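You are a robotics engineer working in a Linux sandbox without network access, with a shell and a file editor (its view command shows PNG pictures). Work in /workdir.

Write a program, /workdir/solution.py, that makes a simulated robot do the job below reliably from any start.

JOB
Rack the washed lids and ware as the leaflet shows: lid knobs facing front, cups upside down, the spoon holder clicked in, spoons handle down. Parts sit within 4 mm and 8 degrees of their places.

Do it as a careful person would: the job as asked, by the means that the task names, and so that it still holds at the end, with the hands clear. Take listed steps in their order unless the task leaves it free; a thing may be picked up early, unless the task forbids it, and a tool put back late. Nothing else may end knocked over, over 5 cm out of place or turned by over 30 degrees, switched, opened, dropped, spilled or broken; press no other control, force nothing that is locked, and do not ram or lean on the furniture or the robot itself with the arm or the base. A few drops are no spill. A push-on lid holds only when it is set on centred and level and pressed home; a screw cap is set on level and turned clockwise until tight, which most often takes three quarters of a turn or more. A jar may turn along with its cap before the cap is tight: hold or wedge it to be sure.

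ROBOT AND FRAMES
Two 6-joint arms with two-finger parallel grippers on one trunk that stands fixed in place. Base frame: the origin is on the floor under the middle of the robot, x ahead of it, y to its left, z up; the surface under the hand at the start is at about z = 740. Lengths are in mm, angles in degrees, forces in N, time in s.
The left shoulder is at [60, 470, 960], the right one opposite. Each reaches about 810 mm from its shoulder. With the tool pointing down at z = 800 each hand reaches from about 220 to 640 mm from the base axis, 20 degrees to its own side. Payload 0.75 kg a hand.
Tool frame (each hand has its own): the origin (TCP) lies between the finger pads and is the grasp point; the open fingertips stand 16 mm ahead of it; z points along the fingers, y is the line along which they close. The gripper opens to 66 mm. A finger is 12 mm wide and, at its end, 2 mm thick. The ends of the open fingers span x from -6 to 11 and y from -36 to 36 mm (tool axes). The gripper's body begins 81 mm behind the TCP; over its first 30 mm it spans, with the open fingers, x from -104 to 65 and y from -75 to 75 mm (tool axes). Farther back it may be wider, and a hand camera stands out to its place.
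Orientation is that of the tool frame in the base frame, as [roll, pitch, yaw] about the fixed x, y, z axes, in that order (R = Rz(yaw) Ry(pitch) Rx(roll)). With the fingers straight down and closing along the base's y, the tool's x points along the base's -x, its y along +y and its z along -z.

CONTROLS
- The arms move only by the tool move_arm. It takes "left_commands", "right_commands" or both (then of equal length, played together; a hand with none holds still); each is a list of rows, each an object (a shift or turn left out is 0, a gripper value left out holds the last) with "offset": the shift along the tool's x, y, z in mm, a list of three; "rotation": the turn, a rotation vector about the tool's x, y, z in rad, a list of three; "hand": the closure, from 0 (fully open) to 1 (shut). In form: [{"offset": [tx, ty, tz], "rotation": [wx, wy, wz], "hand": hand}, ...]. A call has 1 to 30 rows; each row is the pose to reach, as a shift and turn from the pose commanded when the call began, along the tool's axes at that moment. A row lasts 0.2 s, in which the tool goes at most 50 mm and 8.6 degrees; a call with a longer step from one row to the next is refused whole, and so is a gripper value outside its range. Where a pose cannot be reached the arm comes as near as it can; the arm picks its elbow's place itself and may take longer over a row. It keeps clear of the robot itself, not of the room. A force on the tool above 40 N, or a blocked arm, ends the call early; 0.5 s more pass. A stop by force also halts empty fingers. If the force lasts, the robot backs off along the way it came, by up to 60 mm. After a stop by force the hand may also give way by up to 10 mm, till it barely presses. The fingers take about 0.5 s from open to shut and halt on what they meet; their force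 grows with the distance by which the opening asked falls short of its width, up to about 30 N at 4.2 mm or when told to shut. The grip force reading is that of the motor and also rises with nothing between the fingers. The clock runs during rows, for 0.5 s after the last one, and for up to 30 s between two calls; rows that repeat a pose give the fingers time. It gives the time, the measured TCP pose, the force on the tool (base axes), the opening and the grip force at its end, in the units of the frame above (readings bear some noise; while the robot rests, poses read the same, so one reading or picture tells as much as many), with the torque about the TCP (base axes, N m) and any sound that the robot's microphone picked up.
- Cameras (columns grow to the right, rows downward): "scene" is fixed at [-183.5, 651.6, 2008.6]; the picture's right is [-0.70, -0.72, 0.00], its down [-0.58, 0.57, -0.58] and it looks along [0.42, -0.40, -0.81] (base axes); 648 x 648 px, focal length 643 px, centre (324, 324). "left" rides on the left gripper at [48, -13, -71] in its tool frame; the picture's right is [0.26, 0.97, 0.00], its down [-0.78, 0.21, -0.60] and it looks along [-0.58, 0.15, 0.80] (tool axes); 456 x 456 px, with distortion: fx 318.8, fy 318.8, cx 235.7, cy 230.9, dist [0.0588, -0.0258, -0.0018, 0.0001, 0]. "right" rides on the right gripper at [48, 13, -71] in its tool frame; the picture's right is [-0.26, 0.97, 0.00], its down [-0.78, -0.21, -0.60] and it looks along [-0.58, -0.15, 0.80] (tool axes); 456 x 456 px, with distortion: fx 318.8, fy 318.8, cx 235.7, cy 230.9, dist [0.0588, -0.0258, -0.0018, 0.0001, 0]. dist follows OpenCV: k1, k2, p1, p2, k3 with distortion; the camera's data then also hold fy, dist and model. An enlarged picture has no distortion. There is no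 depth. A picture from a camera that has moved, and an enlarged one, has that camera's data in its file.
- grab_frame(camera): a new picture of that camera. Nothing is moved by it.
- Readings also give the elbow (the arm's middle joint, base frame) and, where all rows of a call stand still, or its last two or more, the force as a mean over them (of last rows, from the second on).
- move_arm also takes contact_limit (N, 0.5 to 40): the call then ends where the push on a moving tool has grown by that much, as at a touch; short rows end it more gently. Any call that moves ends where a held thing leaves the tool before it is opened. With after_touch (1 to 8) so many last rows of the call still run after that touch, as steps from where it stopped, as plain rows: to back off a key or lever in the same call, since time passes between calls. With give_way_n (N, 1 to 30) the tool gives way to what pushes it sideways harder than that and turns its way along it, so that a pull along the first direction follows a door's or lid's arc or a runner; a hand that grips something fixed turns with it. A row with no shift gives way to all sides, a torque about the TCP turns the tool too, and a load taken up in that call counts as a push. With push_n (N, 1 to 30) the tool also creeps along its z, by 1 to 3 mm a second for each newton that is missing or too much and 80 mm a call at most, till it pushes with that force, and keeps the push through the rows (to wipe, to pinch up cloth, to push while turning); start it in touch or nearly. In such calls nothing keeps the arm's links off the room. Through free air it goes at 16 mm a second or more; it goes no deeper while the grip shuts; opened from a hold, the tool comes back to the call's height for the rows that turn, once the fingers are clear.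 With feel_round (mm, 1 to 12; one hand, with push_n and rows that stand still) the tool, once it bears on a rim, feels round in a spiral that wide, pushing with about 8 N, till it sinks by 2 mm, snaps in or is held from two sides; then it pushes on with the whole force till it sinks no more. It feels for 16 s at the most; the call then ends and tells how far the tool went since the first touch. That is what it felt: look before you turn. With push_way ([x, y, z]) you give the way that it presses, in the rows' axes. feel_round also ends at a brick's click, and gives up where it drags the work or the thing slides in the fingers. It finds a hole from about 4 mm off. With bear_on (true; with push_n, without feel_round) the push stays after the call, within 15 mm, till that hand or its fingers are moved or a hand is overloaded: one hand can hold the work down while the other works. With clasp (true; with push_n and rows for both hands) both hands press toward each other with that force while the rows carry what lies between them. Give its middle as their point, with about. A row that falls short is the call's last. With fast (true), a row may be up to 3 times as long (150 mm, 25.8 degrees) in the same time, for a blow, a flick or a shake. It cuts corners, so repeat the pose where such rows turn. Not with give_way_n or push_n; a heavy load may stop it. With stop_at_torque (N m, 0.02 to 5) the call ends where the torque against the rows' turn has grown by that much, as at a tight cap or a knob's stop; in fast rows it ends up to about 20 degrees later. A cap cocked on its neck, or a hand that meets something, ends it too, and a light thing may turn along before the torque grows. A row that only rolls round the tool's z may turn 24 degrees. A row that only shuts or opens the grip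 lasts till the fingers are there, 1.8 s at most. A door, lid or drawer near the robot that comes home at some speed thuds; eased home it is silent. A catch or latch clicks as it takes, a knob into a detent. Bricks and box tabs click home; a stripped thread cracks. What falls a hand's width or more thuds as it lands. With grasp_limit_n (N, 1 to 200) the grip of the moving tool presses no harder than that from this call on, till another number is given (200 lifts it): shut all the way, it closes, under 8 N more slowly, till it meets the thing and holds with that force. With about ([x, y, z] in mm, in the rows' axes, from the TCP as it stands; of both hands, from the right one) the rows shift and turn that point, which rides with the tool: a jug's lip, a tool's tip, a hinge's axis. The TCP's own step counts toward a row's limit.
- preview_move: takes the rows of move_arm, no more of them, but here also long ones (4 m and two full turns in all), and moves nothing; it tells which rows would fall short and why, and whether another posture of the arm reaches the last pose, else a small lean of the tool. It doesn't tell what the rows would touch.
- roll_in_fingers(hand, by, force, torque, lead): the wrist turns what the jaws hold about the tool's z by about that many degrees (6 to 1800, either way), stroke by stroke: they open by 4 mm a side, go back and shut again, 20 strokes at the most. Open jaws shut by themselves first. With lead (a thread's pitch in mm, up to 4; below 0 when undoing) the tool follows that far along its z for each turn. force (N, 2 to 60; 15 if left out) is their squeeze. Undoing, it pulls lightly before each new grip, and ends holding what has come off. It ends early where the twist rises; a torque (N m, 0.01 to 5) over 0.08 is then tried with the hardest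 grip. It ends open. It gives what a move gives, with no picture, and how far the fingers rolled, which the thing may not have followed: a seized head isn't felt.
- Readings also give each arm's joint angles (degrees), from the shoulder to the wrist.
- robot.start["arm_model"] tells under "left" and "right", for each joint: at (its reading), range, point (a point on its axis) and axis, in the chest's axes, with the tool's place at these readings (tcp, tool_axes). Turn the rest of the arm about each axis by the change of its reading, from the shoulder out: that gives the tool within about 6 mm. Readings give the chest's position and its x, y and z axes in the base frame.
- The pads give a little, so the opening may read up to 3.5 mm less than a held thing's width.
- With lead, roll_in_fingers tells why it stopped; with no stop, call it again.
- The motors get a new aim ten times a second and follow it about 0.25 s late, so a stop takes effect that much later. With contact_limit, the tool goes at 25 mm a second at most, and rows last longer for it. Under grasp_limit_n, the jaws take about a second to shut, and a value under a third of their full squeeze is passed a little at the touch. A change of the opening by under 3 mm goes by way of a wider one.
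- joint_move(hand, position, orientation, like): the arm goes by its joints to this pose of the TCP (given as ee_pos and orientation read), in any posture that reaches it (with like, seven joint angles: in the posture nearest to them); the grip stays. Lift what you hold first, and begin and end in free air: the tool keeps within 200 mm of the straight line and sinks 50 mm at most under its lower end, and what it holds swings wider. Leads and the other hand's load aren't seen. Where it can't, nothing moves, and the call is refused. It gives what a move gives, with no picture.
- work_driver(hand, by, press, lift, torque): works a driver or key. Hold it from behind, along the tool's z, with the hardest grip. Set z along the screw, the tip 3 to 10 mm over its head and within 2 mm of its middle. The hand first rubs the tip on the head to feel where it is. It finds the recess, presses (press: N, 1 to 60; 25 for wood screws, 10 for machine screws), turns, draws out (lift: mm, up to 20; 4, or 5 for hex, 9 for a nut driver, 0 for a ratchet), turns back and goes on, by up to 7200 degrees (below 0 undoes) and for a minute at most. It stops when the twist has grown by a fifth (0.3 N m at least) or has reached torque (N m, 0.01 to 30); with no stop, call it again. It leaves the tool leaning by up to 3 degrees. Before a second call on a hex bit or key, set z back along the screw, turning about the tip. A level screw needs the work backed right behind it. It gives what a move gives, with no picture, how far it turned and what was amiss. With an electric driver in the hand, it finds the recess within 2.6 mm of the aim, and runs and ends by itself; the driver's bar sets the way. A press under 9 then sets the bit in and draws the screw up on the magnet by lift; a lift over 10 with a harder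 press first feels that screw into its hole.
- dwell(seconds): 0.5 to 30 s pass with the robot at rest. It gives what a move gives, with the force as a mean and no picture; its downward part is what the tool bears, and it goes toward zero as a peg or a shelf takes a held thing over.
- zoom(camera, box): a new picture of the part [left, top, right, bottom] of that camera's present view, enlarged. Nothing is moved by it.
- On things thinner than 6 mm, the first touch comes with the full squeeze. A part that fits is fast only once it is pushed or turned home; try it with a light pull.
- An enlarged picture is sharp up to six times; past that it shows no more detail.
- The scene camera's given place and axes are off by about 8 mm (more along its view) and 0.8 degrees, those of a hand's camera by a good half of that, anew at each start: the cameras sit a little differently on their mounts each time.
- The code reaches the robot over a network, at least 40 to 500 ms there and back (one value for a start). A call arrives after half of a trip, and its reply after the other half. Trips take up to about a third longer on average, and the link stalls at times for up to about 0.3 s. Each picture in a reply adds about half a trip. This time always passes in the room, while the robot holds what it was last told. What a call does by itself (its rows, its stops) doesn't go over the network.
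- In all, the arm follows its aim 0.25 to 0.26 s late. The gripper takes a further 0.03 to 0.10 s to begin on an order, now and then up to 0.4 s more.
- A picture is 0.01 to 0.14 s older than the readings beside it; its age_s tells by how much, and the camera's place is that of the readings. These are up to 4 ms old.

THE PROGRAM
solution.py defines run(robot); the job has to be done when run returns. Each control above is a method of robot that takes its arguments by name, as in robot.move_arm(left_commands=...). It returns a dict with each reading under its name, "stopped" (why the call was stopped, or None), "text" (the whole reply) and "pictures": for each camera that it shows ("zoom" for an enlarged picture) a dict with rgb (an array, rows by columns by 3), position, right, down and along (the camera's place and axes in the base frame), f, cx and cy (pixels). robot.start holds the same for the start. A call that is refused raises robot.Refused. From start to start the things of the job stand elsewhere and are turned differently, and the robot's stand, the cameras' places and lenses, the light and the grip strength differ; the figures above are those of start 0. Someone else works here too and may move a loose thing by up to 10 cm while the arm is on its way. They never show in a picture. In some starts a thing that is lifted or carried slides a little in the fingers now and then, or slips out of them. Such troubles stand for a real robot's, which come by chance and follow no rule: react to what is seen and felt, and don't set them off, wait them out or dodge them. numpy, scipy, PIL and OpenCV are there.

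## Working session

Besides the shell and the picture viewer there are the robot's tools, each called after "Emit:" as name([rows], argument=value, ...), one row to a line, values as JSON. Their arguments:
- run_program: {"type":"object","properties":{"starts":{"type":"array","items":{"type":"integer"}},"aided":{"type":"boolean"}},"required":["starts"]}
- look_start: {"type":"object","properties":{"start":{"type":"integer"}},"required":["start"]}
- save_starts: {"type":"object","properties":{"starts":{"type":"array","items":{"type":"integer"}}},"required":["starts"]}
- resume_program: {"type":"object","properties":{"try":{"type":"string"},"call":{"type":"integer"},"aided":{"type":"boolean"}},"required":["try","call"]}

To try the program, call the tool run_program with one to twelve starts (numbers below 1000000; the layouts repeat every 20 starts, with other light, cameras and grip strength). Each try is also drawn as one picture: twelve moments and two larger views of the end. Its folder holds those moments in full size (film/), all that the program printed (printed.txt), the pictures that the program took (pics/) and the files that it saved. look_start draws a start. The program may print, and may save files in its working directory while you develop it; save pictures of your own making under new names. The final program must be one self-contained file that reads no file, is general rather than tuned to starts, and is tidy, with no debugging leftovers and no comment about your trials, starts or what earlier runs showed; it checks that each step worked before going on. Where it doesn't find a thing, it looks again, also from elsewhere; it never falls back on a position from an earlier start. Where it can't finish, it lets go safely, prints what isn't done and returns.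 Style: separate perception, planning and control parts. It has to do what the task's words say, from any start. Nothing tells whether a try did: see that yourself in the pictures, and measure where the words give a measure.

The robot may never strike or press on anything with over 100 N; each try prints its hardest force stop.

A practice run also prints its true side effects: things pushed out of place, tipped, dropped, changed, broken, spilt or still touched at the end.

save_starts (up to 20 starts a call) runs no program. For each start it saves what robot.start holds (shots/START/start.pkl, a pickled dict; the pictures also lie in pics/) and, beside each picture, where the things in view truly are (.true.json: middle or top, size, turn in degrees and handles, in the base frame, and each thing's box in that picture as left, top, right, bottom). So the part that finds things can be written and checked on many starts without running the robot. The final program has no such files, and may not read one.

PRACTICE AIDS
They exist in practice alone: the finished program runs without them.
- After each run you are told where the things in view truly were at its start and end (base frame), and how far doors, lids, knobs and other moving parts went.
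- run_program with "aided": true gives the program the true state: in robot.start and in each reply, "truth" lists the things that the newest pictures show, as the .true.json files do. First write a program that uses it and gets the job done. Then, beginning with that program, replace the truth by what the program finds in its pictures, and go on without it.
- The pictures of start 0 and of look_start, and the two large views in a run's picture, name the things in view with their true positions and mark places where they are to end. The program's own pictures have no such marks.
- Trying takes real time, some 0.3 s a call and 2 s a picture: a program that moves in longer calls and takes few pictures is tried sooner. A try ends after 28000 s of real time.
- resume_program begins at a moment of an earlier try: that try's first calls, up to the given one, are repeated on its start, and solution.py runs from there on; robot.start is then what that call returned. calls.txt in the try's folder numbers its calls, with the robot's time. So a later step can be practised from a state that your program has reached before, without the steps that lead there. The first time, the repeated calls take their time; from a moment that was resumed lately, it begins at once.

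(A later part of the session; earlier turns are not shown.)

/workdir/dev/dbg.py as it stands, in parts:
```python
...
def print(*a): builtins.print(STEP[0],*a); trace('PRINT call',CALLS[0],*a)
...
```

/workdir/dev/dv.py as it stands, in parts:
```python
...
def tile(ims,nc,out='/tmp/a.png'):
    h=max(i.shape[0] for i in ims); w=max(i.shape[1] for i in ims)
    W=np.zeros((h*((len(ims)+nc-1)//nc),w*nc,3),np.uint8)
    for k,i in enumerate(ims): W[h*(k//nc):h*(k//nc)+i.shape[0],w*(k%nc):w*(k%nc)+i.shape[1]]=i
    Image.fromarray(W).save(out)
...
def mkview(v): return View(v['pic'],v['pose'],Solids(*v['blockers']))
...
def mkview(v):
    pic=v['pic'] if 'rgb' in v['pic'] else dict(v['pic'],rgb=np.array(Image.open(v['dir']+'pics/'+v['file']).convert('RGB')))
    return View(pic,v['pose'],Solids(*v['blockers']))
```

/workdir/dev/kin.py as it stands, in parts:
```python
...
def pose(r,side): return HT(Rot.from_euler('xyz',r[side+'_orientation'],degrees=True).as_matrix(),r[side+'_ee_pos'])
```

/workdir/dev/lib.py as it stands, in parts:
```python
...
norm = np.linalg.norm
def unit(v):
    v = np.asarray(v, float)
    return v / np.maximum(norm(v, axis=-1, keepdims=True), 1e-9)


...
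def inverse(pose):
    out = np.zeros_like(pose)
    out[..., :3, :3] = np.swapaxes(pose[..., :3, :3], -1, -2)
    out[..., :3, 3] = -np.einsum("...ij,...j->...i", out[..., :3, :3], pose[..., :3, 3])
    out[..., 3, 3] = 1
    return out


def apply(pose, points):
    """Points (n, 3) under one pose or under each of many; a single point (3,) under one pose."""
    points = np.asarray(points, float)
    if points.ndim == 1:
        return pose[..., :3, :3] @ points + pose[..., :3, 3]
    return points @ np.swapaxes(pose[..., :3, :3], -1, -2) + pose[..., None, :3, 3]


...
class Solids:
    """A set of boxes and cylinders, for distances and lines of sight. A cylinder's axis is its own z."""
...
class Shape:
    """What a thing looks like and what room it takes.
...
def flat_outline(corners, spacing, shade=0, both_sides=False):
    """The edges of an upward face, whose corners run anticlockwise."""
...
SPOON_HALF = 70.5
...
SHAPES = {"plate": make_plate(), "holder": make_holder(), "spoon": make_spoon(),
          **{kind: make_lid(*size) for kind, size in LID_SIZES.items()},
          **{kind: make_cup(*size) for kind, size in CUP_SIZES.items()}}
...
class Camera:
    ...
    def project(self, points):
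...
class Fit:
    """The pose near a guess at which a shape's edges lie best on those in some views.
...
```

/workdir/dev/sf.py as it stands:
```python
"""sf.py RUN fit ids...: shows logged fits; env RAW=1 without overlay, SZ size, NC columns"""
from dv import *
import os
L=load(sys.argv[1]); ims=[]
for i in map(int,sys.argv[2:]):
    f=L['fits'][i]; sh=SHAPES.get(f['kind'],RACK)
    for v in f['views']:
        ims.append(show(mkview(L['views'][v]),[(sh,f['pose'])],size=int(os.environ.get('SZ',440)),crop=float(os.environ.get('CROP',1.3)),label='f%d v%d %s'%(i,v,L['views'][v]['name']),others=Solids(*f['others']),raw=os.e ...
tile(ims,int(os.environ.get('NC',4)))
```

```bash
cd /workdir/runs; awk '/STEP 4 /,/STEP 5 /' 029_start106/trace.txt | cut -c1-260 | head -50; echo; awk '/STEP 5 /,/STEP 6 /' 029_start111/trace.txt | cut -c1-260 | head -48
```

```text
STEP 4 holder call 261 t 628 cpu 571
  fit#78 c265 fit_unmoved holder [95, 94] sup 0.91 {0: 93, 1: 86} seen 1.6 tw [-0.4  1.   0.6  0.1  0.1 -0.1]
  fit#79 c269 fit_unmoved holder [96, 95, 94] sup 0.92 {0: 93, 1: 92, 2: 87} seen 2.6 tw [-0.1 -0.2  0.2 -0.   0.1 -0. ]
  settle [-1.4 -0.3  4.9] -> [ 0.9 -0.  -0.1] 5 calls
  shut c277 right: width 23.8 force 33.3 az -0 el 75 [  5.  28. 103.  -2.  33.   7.]
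  fit#80 c280 find_held holder [97, 98] sup 0.85 {0: 86, 1: 83} seen 1.5 tw [ 0.6 -0.1 -0.7  0.3  0.2 -0.6]
  fit#81 c280 find_held holder [97, 98] sup 0.85 {0: 86, 1: 83} seen 1.5 tw [ 0.7 -0.  -0.9  0.3  0.2 -0.6]
 > carry right to seat [554.5 -59.3  14. ] c280
  fit#82 c287 find_held holder [99, 100, 101] sup 0.91 {0: 89, 1: 96, 2: 87} seen 2.6 tw [ 0.1  0.2  0.3 -0.   0.   0. ]
  settle [ 0.2 -0.3 -1.6] -> [ 0.2 -0.3 -1.6] 0 calls
  down c290 21:(-1.0 0.2 -1.3|-1) 16:(1.8 1.7 0.3|3) 12:(-1.3 -0.8 -0.1|-5)
  fit#83 c292 find_held holder [102, 103] sup 0.92 {0: 88, 1: 95} seen 1.6 tw [ 0.1 -0.1 -0.3 -0.  -0.2  0.2]
  settle [-0.4 -0.7  0.3] -> [ 0.5  0.4 -0.8] 3 calls
  down c297 8:(1.6 0.8 2.4|-1) 4:(2.2 1.2 6.0|9)
  fit#84 c301 find_held holder [104, 105] sup 0.93 {0: 88, 1: 96} seen 1.6 tw [-0.2 -0.1  0.1  0.  -0.1 -0. ]
  settle [-0.6 -1.1 -1.7] -> [ 0.  -0.2  1.4] 1 calls
  down c304 8:(1.0 0.1 1.9|5) 4:(2.4 1.1 5.9|1)
  settle [ 0.6 -0.7  0.2] -> [-0.5  0.2  0.7] 4 calls
  down c312 8:(0.4 0.4 1.8|5) 4:(1.1 0.3 3.9|7)
 > let_go right c312
  fit#85 c317 move_on holder [106, 107] sup 0.56 {0: 49, 1: 62} seen 1.8 tw [ -0.3   9.3  -2.5 -12.3   0.1   0.5]
  fit#86 c317 move_on holder [106, 107] sup 0.90 {0: 87, 1: 92} seen 1.8 tw [ -0.2  -0.5  -0.1 -21.6  -0.   -0.1]
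  fit#87 c322 sight holder [109, 108] sup 0.87 {0: 81, 1: 92} seen 2.0 tw [-0.4 -0.1  0.1  0.2  0.2  0. ]
  fit#88 c326 sight holder [110, 109, 108] sup 0.89 {0: 90, 1: 82, 2: 93} seen 2.9 tw [ 0.1  0.3  0.1 -0.2 -0.   0. ]
  settle [-1.7 -3.4  4.3] -> [-0.1  0.1  0.8] 1 calls
  shut c330 right: width 23.8 force 32.9 az 57 el 53 [ 38.  47.  72.  24.  28. 105.]
  fit#89 c333 find_held holder [111, 112] sup 0.91 {0: 93, 1: 89} seen 1.3 tw [-0.4 -0.  -0.8  1.1  0.3  0.7]
 > carry right to seat [554.5 -59.3  14. ] c333
  fit#90 c339 find_held holder [113, 114, 115] sup 0.83 {0: 90, 1: 87, 2: 71} seen 1.9 tw [-0.2 -0.1  0.4  0.1  0.2  0.1]
  fit#91 c339 find_held holder [113, 114, 115] sup 0.83 {0: 92, 1: 89, 2: 68} seen 1.9 tw [-0.3 -0.1  0.4 -0.1  0.2 -0.1]
  settle [ 0.  -0.7 -3.3] -> [-0.1 -0.4 -2.7] 7 calls
  down c349 21:(-1.3 -0.4 -1.8|-5) 16:(1.5 2.4 0.6|3) 12:(-1.4 0.5 -2.7|2)
  fit#92 c351 find_held holder [116, 117] sup 0.84 {0: 95, 1: 73} seen 1.3 tw [ 0.1  0.  -0.3 -0.1 -0.1 -0.2]
  fit#93 c351 find_held holder [116, 117] sup 0.83 {0: 94, 1: 72} seen 1.3 tw [ 0.1  0.1 -0.3 -0.3 -0.1 -0.2]
  settle [-0.6  0.3 -2.6] -> [-0.4 -0.2 -2.7] 9 calls
  down c362 8:(1.7 1.7 3.7|-3) 4:(2.2 1.4 6.1|8)
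  fit#94 c366 find_held holder [118, 119] sup 0.82 {0: 95, 1: 70} seen 1.3 tw [-0.  -0.   0.1 -0.3 -0.1 -0. ]
  fit#95 c366 find_held holder [118, 119] sup 0.82 {0: 95, 1: 68} seen 1.3 tw [-0.  -0.   0.1 -0.3 -0.1 -0. ]
  settle [ 2.4 -0.4  2.5] -> [ 0.5 -0.3  0.7] 12 calls
  down c380 8:(1.6 0.9 1.7|7) 4:(1.9 1.2 5.5|6)
  settle [ 0.8 -0.4 -0.9] -> [ 0.3  0.2 -1.9] 2 calls
  down c386 8:(0.8 0.2 2.1|-4) 4:(0.9 2.4 1.8|8)
 > let_go right c386
  fit#96 c392 move_on holder [120, 121, 122] sup 0.96 {0: 96, 1: 94, 2: 96} seen 2.7 tw [-3.1 -0.5  1.3 -0.5  3.3 -0.1]
 > click_in c392
  shut c394 right: width 0.0 force 25.5 az 89 el 60 [ 32.  55.  44.  27.  66. 113.]
  settle [-1.3 -0.7 15.9] -> [0.2 0.4 0.8] 1 calls
  !! call 402 move_arm heard: snap
  down c402 8:(0.3 1.0 1.2|5) 4:(-3.4 4.2 -4.4|7) 0:(-4.0 3.9 -0.3|0) -4:(-0.1 4.1 4.3|6) -8:(0.2 2.0 4.7|8) -12:(2.1 0.4 6.5|11)
  fit#97 c409 click_in holder [123, 124, 125] sup 0.93 {0: 90, 1: 93, 2: 94} seen 2.4 tw [ 0.3  0.1 -4.4  0.1 -3.8 -0. ]

STEP 5 spoon call 390 t 730 cpu 76
  fit#76 c394 fit_unmoved spoon [113, 112] sup 0.93 {0: 88, 1: 96} seen 2.0 tw [-0.   0.1 -0.3 -0.   0.  -0.2]
  fit#77 c398 fit_unmoved spoon [114, 113, 112] sup 0.91 {0: 86, 1: 88, 2: 97} seen 3.0 tw [-0.  -0.1  0.3 -0.   0.   0.1]
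  settle [-2.5 -4.1  3.5] -> [0.6 0.4 0.2] 3 calls
  shut c404 right: width 24.8 force 33.0 az 90 el 52 [ -11.   31.  121.   52.   50. -143.]
  fit#78 c407 find_held spoon [115, 116] sup 0.95 {0: 91, 1: 97} seen 1.5 tw [-0.6  0.3 -1.   0.2  0.5 -0.8]
 > carry right to tube 1 [643.2 -77.9  91.2] c407
  fit#79 c413 find_held spoon [117, 118, 119] sup 0.90 {0: 87, 1: 96, 2: 86} seen 1.9 tw [-0.1 -0.1  0.3 -0.5 -0.2  0.2]
  settle [-1.5  1.4 -6.1] -> [-0.9 -0.4 -0.5] 2 calls
  down c423 62:(0.4 -0.3 1.7|4) 54:(0.0 -0.4 1.0|5) 46:(0.4 0.0 -0.4|6) 39:(0.0 0.1 -0.7|5) 31:(0.0 -0.1 -0.3|5) 23:(0.3 0.9 -0.6|4) 15:(-1.4 -0.2 -2.1|3) 7:(-1.7 -0.0 -2.1|4)
  fit#80 c425 find_held spoon [120, 121] sup 0.59 {0: 47, 1: 69} seen 0.8 tw [-1.5  0.3 -2.1 -2.6  9.7 -2.7]
  fit#81 c425 find_held spoon [120, 121] sup 0.72 {0: 85, 1: 50} seen 1.0 tw [-1.5  1.2 -3.9 -5.7 15.7 10.4]
  fit#82 c425 <genexpr> spoon [120, 121] sup 0.83 {0: 75, 1: 90} seen 0.7 tw [ 0.7  0.9  0.4 -3.4 33.3 -4.8]
  fit#83 c425 <genexpr> spoon [120, 121] sup 0.77 {0: 83, 1: 50} seen 1.0 tw [ 4.8 -0.5  6.4 -2.7 -9.5 12.5]
  fit#84 c425 <genexpr> spoon [120, 121] sup 0.69 {0: 86, 1: 48} seen 1.1 tw [-5.6  0.8 -0.8 -3.4 74.1  1.5]
  fit#85 c425 <genexpr> spoon [120, 121] sup 0.90 {0: 94, 1: 58} seen 1.0 tw [  7.9   0.3  -0.4  12.9 -39.5  15.9]
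  fit#86 c425 <genexpr> spoon [120, 121] sup 0.95 {0: 94} seen 0.6 tw [  5.9   0.2   4.    1.7 -69.7   9.7]
  fit#87 c425 <genexpr> spoon [120, 121] sup 0.89 {0: 97, 1: 46} seen 1.0 tw [  6.    0.1   4.    6.1 -68.8  10.2]
  in fill move_on set_down settle slide follow
PRINT call 425 Trouble: the right arm cannot reach that far.
 > withdraw left c427
 > withdraw right c427
 > put_away right c428
 > withdraw right c428
  down c430 128:(1.9 1.0 5.7|9) 120:(3.0 1.3 13.4|11)
 > let_go right c431
  in fill move_on
PRINT call 433 Trouble: there is no way to bring the spoon to its place.
 > withdraw left c435
 > withdraw right c435
 > seek c437
  fit#88 c445 find_things spoon [122, 123, 124, 125] sup 0.51 {0: 64, 2: 35} seen 1.3 tw [ 0.5 -1.3 -1.6 -0.  -0.1 -0.2]
  fit#89 c445 seek spoon [122, 123, 124, 125] sup 0.55 {0: 41, 1: 61, 2: 58, 3: 64} seen 3.2 tw [ 7.4  4.1  7.3 -5.4 16.5 -5.6]
  fit#90 c445 seek spoon [122, 123, 124, 125] sup 0.88 {0: 100, 1: 91, 2: 53, 3: 100} seen 1.8 tw [-1.7 -0.1  3.4 39.9 -1.5  4.1]
  fit#91 c445 seek spoon [122, 123, 124, 125] sup 0.86 {0: 100, 1: 89, 2: 67, 3: 95} seen 2.2 tw [-1.4  1.7 -1.7 39.3  3.1 -9.6]
  fit#92 c445 seek spoon [122, 123, 124, 125] sup 0.64 {0: 56, 1: 57, 2: 67} seen 1.3 tw [-1.9 -6.8 -1.6 17.4 -0.6 -3.9]
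  fit#93 c445 seek spoon [122, 123, 124, 125] sup 0.62 {0: 80, 1: 63, 2: 52, 3: 53} seen 3.1 tw [-0.1 -2.4 -0.3  1.1 -0.1  0.4]
  fit#94 c445 seek spoon [122, 123, 124, 125] sup 0.72 {0: 94, 1: 95, 2: 56, 3: 65} seen 2.7 tw [-1.5  1.4  2.3 30.7 -0.3  0.4]
  in fill move_on
PRINT call 445 Trouble: there is no way to bring the spoon to its place.
 > withdraw left c447
 > withdraw right c447
 > seek c448
  fit#95 c456 find_things spoon [126, 127, 128, 129] sup 0.70 {0: 83, 2: 69, 3: 45} seen 1.4 tw [-0.4  0.1 -1.  -0.  -0.  -0. ]
  fit#96 c456 seek spoon [126, 127, 128, 129] sup 0.71 {0: 100, 2: 45} seen 1.1 tw [-0.2  4.4 -0.6  0.5 -0.1 -4.5]
  fit#97 c456 seek spoon [126, 127, 128, 129] sup 0.63 {0: 51, 1: 80, 2: 63, 3: 58} seen 3.3 tw [ -0.1  -0.3   0.7 -13.8   6.1   2.5]
  fit#98 c456 seek spoon [126, 127, 128, 129] sup 0.59 {0: 58, 1: 59, 2: 56, 3: 62} seen 3.3 tw [-5.1  0.8 -2.3 -9.1 -5.9 -3.7]
  fit#99 c456 seek spoon [126, 127, 128, 129] sup 0.46 {0: 52, 1: 39, 2: 35, 3: 54} seen 3.1 tw [-1.3  0.1 -0.9  0.6 -0.1  3.1]
```

```bash
cd /workdir/dev; NC=4 SZ=400 CROP=1.5 python3 sf.py 029_start111 79 82 90
```

```text
Traceback (most recent call last):
  File "/workdir/dev/sf.py", line 8, in <module>
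    ims.append(show(mkview(L['views'][v]),[(sh,f['pose'])],size=int(os.environ.get('SZ',440)),crop=float(os.environ.get('CROP',1.3)),label='f%d v%d %s'%(i,v,L['views'][v]['name']),others=Solids(*f['others']),raw=os.environ.get('RAW')))
                    ~~~~~~^^^^^^^^^^^^^^^
  File "/workdir/dev/dv.py", line 44, in mkview
    pic=v['pic'] if 'rgb' in v['pic'] else dict(v['pic'],rgb=np.array(Image.open(v['dir']+'pics/'+v['file']).convert('RGB')))
                                                                      ~~~~~~~~~~^^^^^^^^^^^^^^^^^^^^^^^^^^^^
FileNotFoundError: [Errno 2] No such file or directory: '/workdir/runs/029_start111/pics/410_right.png'
```

View /tmp/a.png

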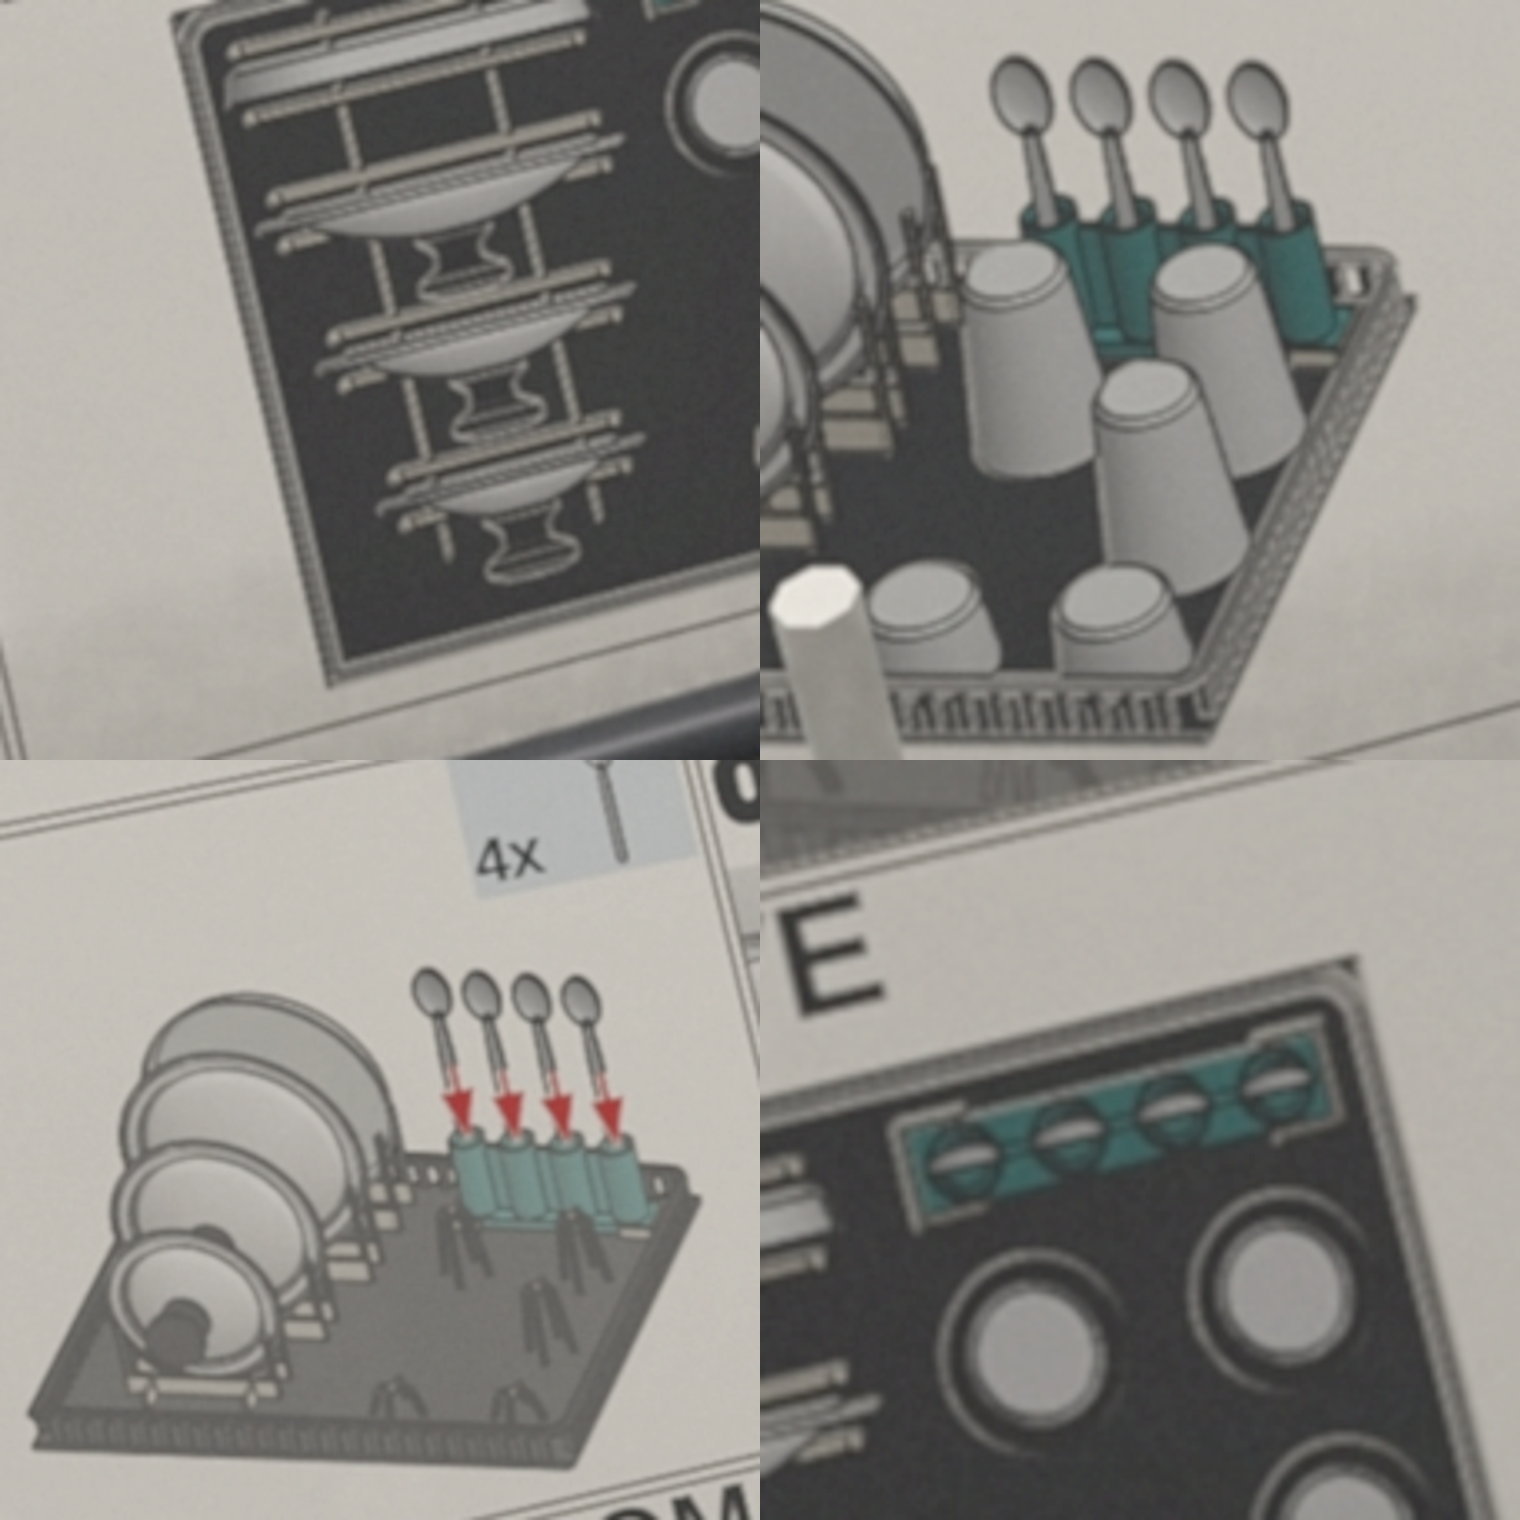

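```bash
cd /workdir/runs; for s in 100 106 111; do ls 029_start$s/pics/*.png | wc -l; ls 029_start$s/pics | grep png | sort -n | awk 'NR%12==0' | tr '\n' ' '; echo; done; ls 029_start111/pics | grep -E "^4[0-4].*png" | tr '\n' ' '; grep -E "^ *(409|410|411|412|413|414) " 029_start111/calls.txt | cut -c1-150; df -h /workdir | tail -1
```

```text
406
036_left.png 078_zoom.png 114_right.png 169_zoom.png 219_zoom.png 246_left.png 282_left.png 325_left.png 357_zoom.png 395_zoom.png 455_right.png 498_right.png 540_right.png 573_right.png 605_right.png 648_right.png 696_right.png 729_right.png 761_right.png 799_zoom.png 840_right.png 873_zoom.png 926_zoom.png 973_zoom.png 1014_left.png 1065_right.png 1110_zoom.png 1145_left.png 1170_left.png 1195_right.png 1225_right.png 1257_right.png 1292_right.png 
327
033_left.png 076_zoom.png 109_right.png 152_left.png 194_zoom.png 233_zoom.png 261_left.png 298_zoom.png 341_right.png 392_right.png 461_right.png 506_right.png 550_right.png 589_right.png 632_zoom.png 673_zoom.png 714_zoom.png 760_right.png 795_zoom.png 835_right.png 875_zoom.png 922_zoom.png 986_left.png 1022_zoom.png 1063_zoom.png 1101_zoom.png 1139_zoom.png 
397
033_left.png 079_zoom.png 114_right.png 157_zoom.png 209_zoom.png 258_left.png 304_left.png 352_zoom.png 391_right.png 452_zoom.png 500_left.png 528_right.png 565_zoom.png 608_right.png 650_zoom.png 691_right.png 730_right.png 780_right.png 817_right.png 859_zoom.png 899_zoom.png 941_zoom.png 992_zoom.png 1035_zoom.png 1086_zoom.png 1125_right.png 1170_zoom.png 1212_right.png 1243_zoom.png 1280_right.png 1311_left.png 1341_left.png 1371_left.png 
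409_right.png 410_zoom.png 412_zoom.png 431_right.png 432_zoom.png 434_zoom.png 436_zoom.png 439_right.png 443_right.png 409 774.0 s move_arm
410 774.0 s grab_frame
411 774.1 s zoom
412 778.1 s move_arm
413 778.1 s zoom
414 779.4 s move_arm
/dev/vda        252G  4.6G   77G   6% /
```

```bash
cd /workdir/dev; cat >> dv.py <<'E'
_load=load
def load(run):
    import os
    L=_load(run); fs=sorted((f for f in os.listdir(L['dir']+'pics') if f.endswith('png') and not f.startswith('000_')),key=lambda f:int(f.split('_')[0]))
    if len(fs)>=len(L['views']):
        for v,f in zip(L['views'],fs[len(fs)-len(L['views']):]): v['file']=f
    return L
E
NC=4 SZ=400 CROP=1.5 python3 sf.py 029_start111 79 82 90
```

```text
(no output)
```

View /tmp/a.png

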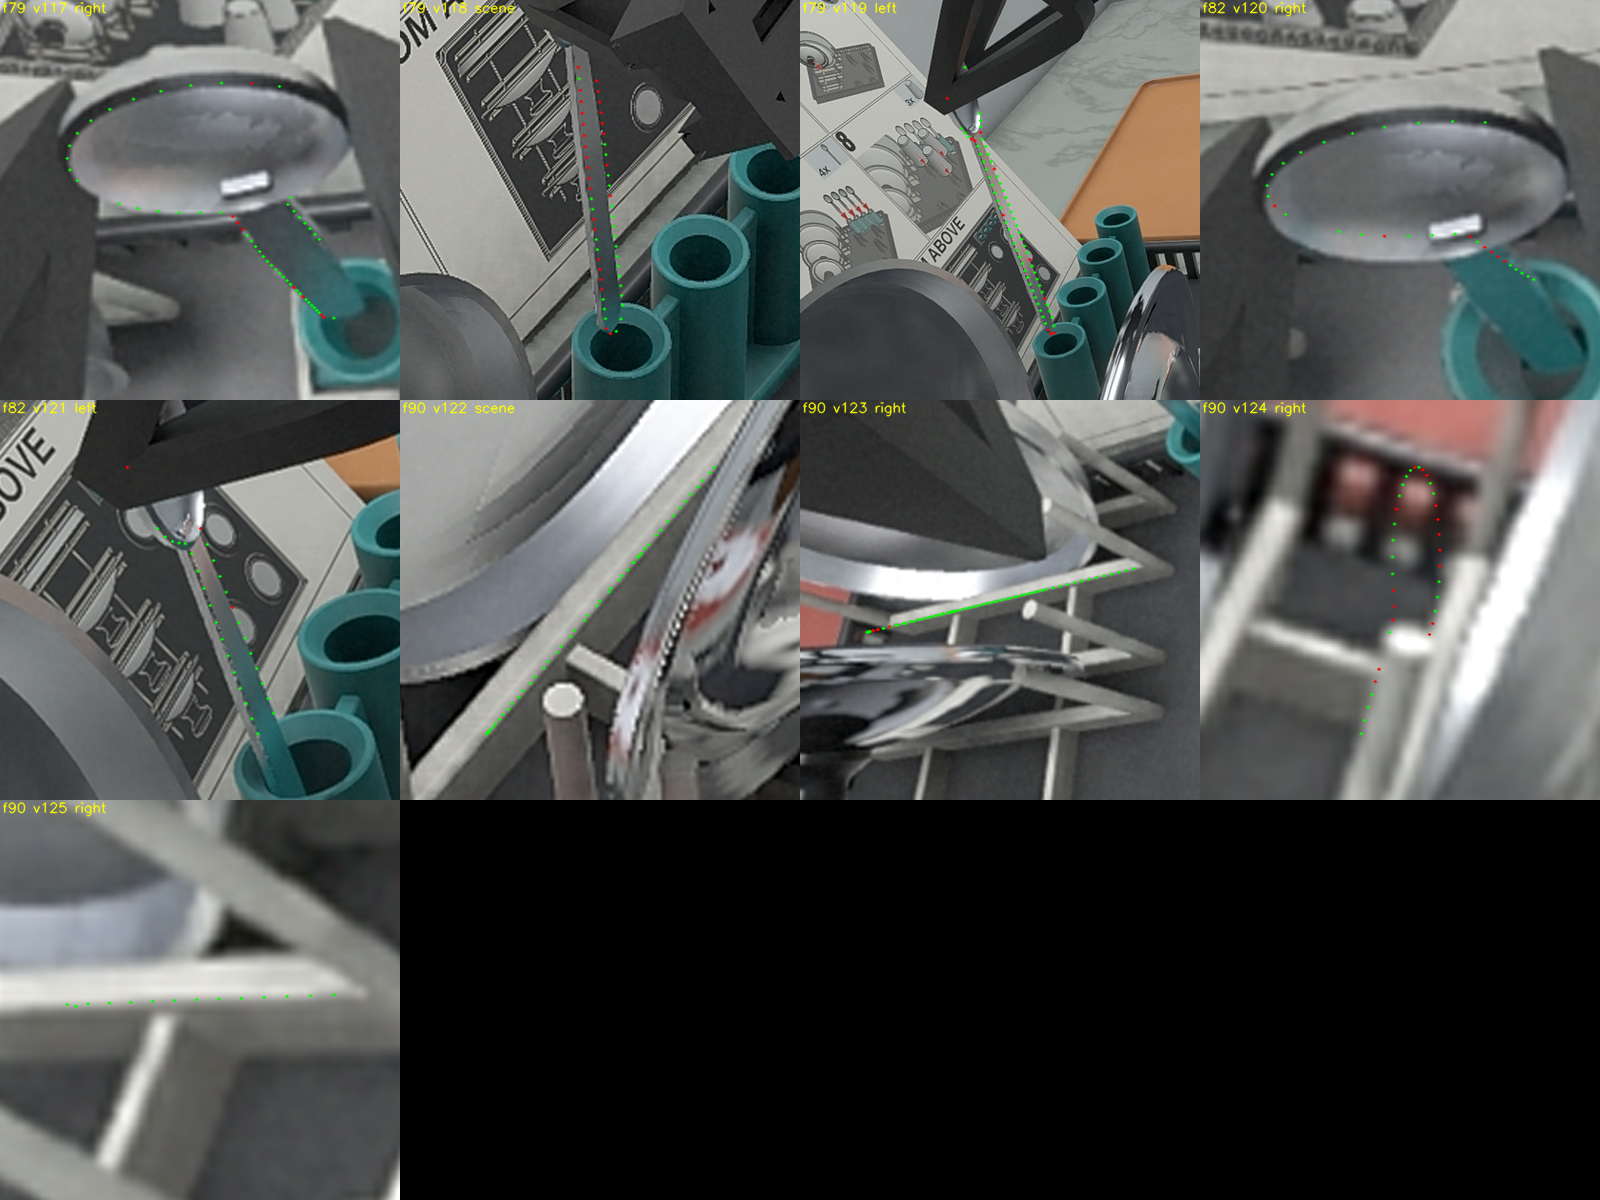

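```bash
cd /workdir/dev; cat > /tmp/v.py <<'E'
from dv import *
ims=[]
for run in ('029_start108','029_start104','029_start102'):
    L=load(run)
    fs=[f for f in L['fits'] if f['kind']=='spoon' and f['by'] in('move_on','fit_unmoved')]
    for f in (fs[1],fs[-1],fs[-3] if fs[-3]['by']=='move_on' else fs[-4]):
        for v in f['views']:
            w=mkview(L['views'][v]); c=w.project(apply(f['pose'],[[48,0,0]]))[0]; h=30*w.focal/norm(f['pose'][:3,3]-w.eye)
            if h<25: continue
            sg=-1 if w.pose[2,1]>0 else 1; s=150/h*sg; M=np.array([[s,0,150-s*c[0]],[0,s,150-s*c[1]]])
            im=cv2.warpAffine((255*(w.rgb/255)**.8).astype(np.uint8),M,(300,300),flags=cv2.INTER_CUBIC)
            d=inverse(f['pose'])[:3,:3]@unit(w.eye-f['pose'][:3,3])
            cv2.putText(im,'%s %s %.1f %.1f %.1f'%(f['by'][:4],L['views'][v]['name'],*d),(2,12),0,.45,(255,255,0),1,cv2.LINE_AA); ims.append(im)
tile(ims[:25],5)
E
PYTHONPATH=. python3 /tmp/v.py
```

```text
Traceback (most recent call last):
  File "/tmp/v.py", line 1, in <module>
    from dv import *
  File "/workdir/dev/dv.py", line 1, in <module>
    from lib import *
  File "/workdir/dev/lib.py", line 9, in <module>
    import cv2
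ModuleNotFoundError: No module named 'cv2'
```

View /tmp/a.png

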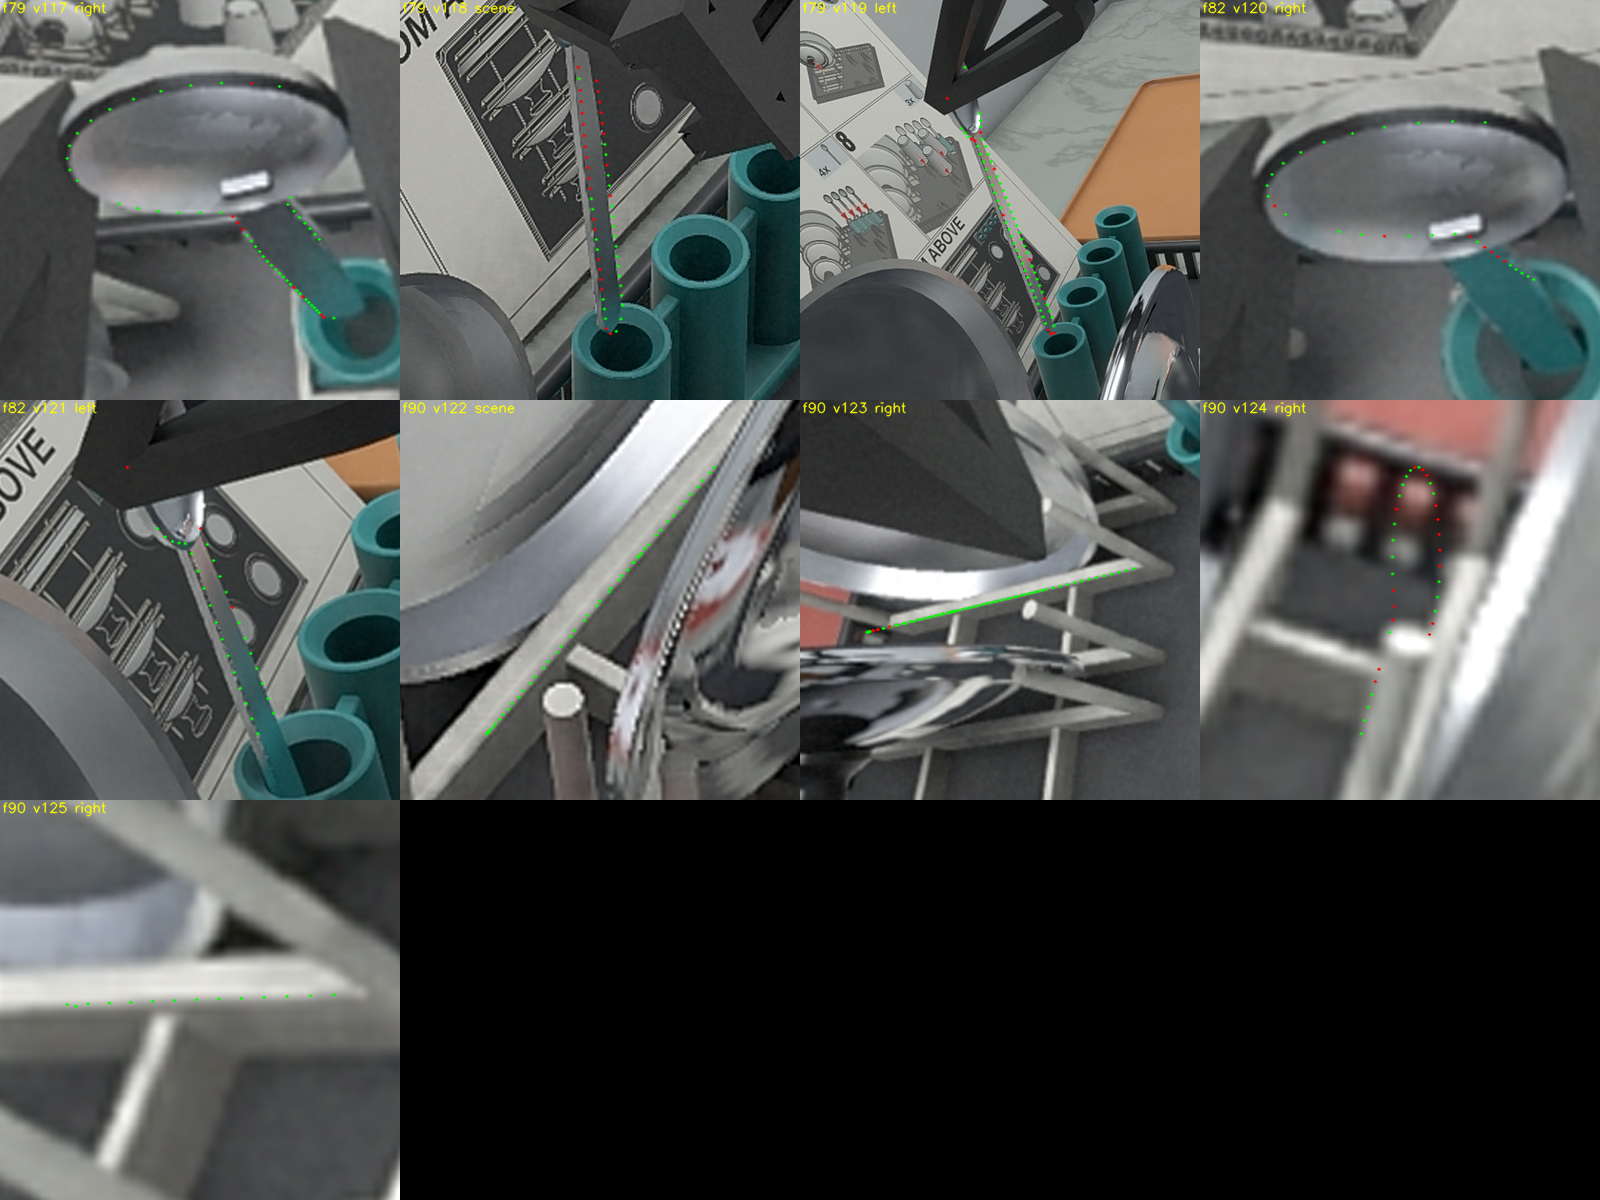

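```bash
cd /workdir/dev; cp /tmp/v.py v1.py; rm /tmp/a.png; python3 v1.py
```

```text
(no output)
```

View /tmp/a.png

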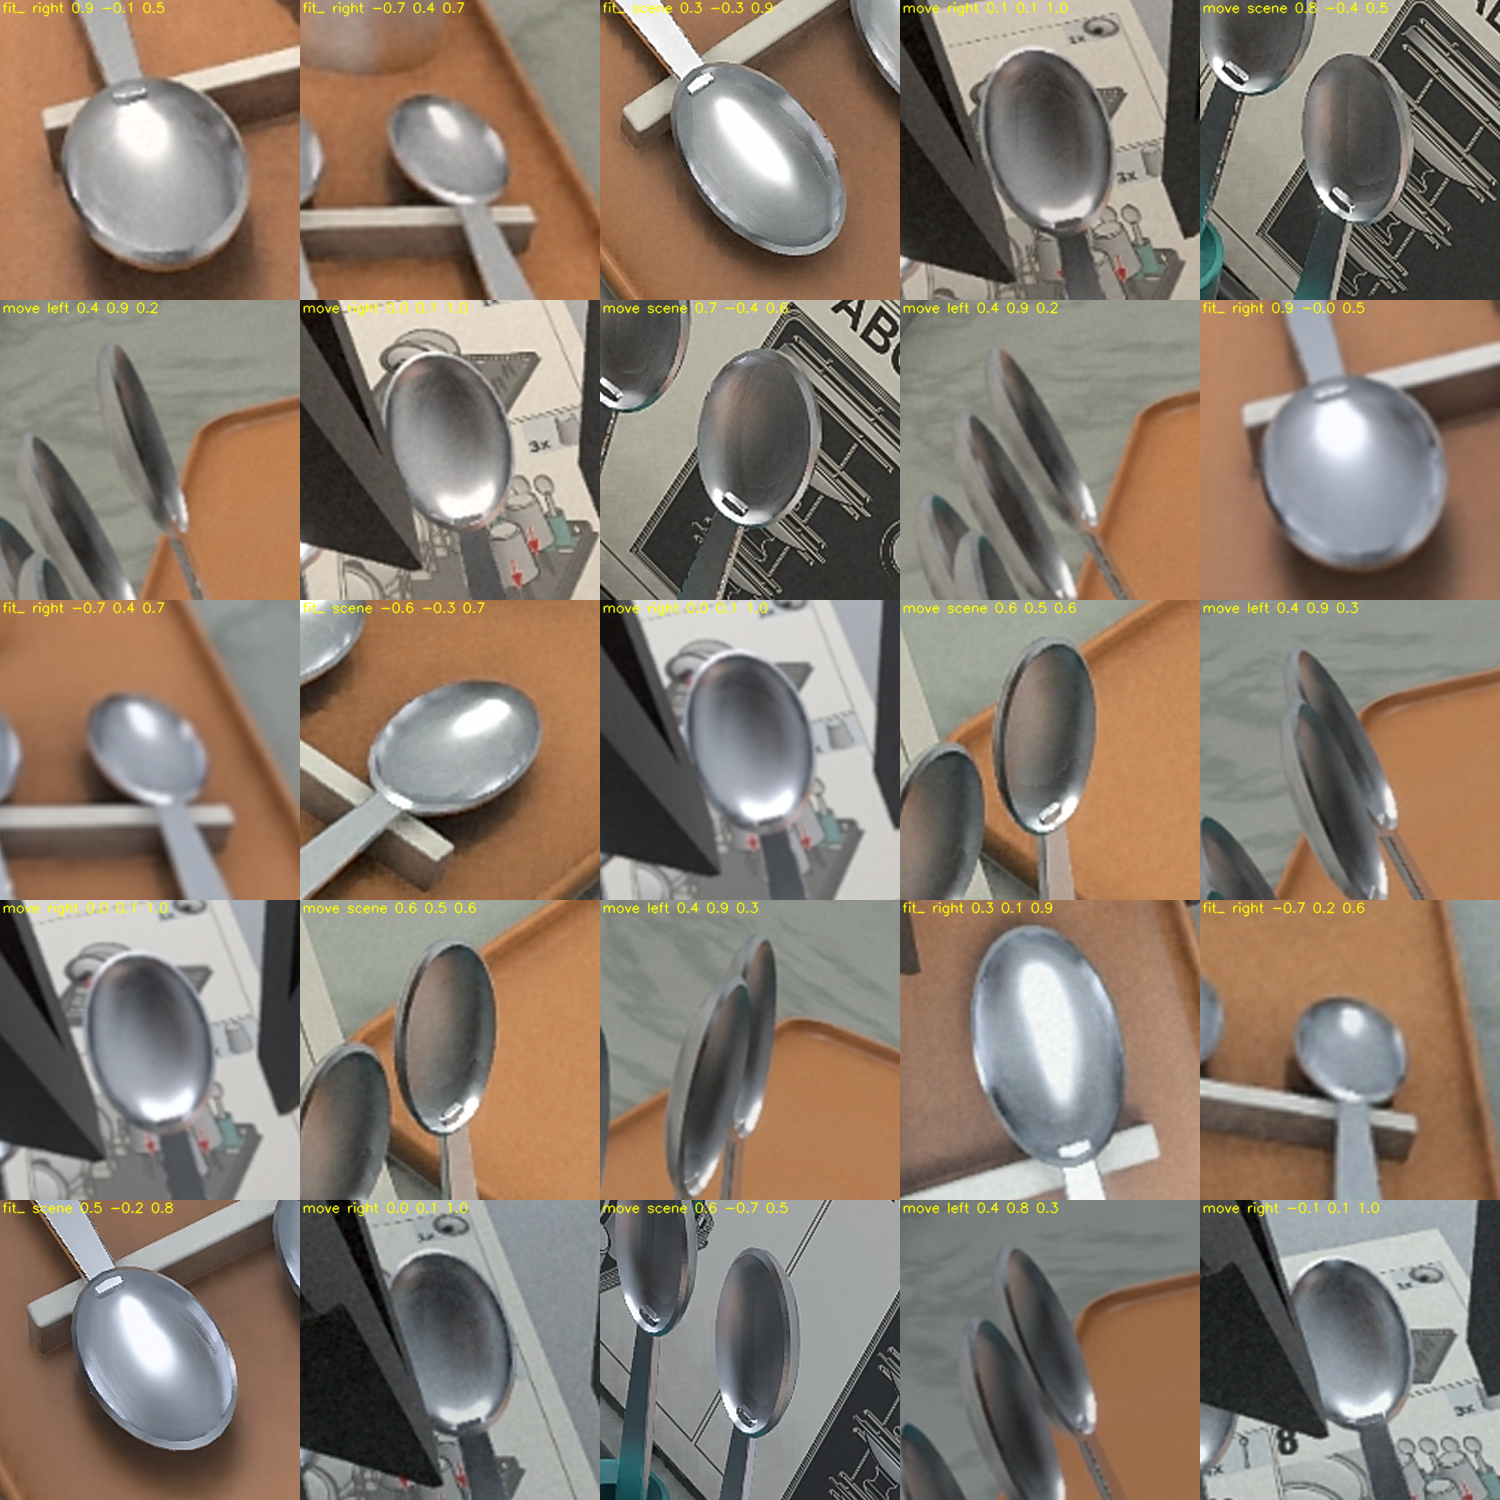

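```bash
cd /workdir/dev; cat > sp1.py <<'E'
from dv import *
from multiprocessing import Pool
def spoon(z0,z1,zh=0.0,a=20.5,b=13.3,c=50):
    handle=[(29,3.2),(0,4.3),(-67,4.3),(-SPOON_HALF,1.2)]
    ang=np.radians(np.linspace(-158,158,32)); bowl=np.c_[c+a*np.cos(ang),b*np.sin(ang)]
    cs=np.vstack([handle,np.array(handle[::-1])*[1,-1],bowl]); z=np.r_[np.full(8,zh),z0+(z1-z0)*(bowl[:,0]-29.5)/41]
    S=SHAPES['spoon']; return Shape([flat_outline(np.c_[cs,z],3.5,both_sides=True)],S.solids,S.balls)
VAR=[(0,0),(1,1),(1.8,1.8),(2.6,2.6),(1.5,3),(1.5,0.5),(3.4,3.4)]
def one(run):
    L=load(run); out=[]
    fs=[f for f in L['fits'] if f['kind']=='spoon' and f['support']>.84 and f['seen']>1.3]
    for by in('fit_unmoved','find_held','move_on'):
        for f in [f for f in fs if f['by']==by][1:8:2]:
            V=[mkview(L['views'][v]) for v in f['views']]; r=[]
            for z in VAR:
                g=Fit(spoon(*z),f['pose'],[2,2,2,3,3,3],V,Solids(*f['others']),search=False); r.append([g.score,g.support,*g.twist])
            out.append((by,r))
    return out
if __name__=='__main__':
    R=sum(Pool(6).map(one,['029_start%d'%s for s in (102,104,105,106,108,110)]),[])
    for by in('fit_unmoved','find_held','move_on'):
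        a=np.array([r for b,r in R if b==by]); print(by,len(a))
        for z,m in zip(VAR,a.mean(0)): print(' ',z,'%.3f %.3f'%tuple(m[:2]),m[2:])
E
nproc; time python3 sp1.py
```

```text
2
fit_unmoved 22
  (0, 0) 0.955 0.949 [ 0.01  0.   -0.01  0.99 -0.14 -0.03]
  (1, 1) 0.958 0.951 [-0.02  0.   -0.36  0.91  0.31 -0.04]
  (1.8, 1.8) 0.952 0.948 [-0.07  0.01 -0.68  0.71  0.63 -0.04]
  (2.6, 2.6) 0.943 0.942 [-0.13  0.01 -0.98  0.53  0.98 -0.04]
  (1.5, 3) 0.950 0.944 [-0.31  0.   -0.9   0.53  0.97 -0.  ]
  (1.5, 0.5) 0.951 0.954 [ 0.07 -0.   -0.36  0.88  0.23 -0.05]
  (3.4, 3.4) 0.930 0.935 [-0.15  0.   -1.26  0.42  1.34 -0.04]
find_held 22
  (0, 0) 0.826 0.896 [-0.04  0.01  0.01 -0.06 -0.07 -0.03]
  (1, 1) 0.833 0.900 [-0.32  0.04 -0.32 -0.27  0.37  0.01]
  (1.8, 1.8) 0.820 0.896 [-0.25  0.05 -0.55 -0.05  0.8  -0.  ]
  (2.6, 2.6) 0.798 0.881 [-0.25  0.01 -0.85  0.03  1.17 -0.  ]
  (1.5, 3) 0.803 0.888 [-0.27  0.03 -0.75  0.25  1.07 -0.08]
  (1.5, 0.5) 0.820 0.893 [-0.14  0.07 -0.29 -0.54  0.33  0.05]
  (3.4, 3.4) 0.763 0.852 [-0.16  0.01 -1.06  0.66  1.44  0.01]
move_on 21
  (0, 0) 0.800 0.920 [ 0.01 -0.01 -0.24  0.03 -0.03 -0.02]
  (1, 1) 0.802 0.916 [ 0.05 -0.02 -0.28  0.53  0.82 -0.01]
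  (1.8, 1.8) 0.783 0.904 [ 0.13 -0.03 -0.41  0.79  1.5  -0.03]
  (2.6, 2.6) 0.760 0.887 [ 0.09 -0.04 -0.79  0.9   1.75 -0.  ]
  (1.5, 3) 0.786 0.910 [-0.08 -0.02 -0.18  0.79  2.37 -0.02]
  (1.5, 0.5) 0.790 0.904 [ 0.24 -0.03 -0.47  0.71  0.53 -0.03]
  (3.4, 3.4) 0.732 0.861 [ 0.1  -0.07 -0.85  1.79  2.34  0.03]
real	0m14.078s
user	0m26.799s
sys	0m0.750s
```

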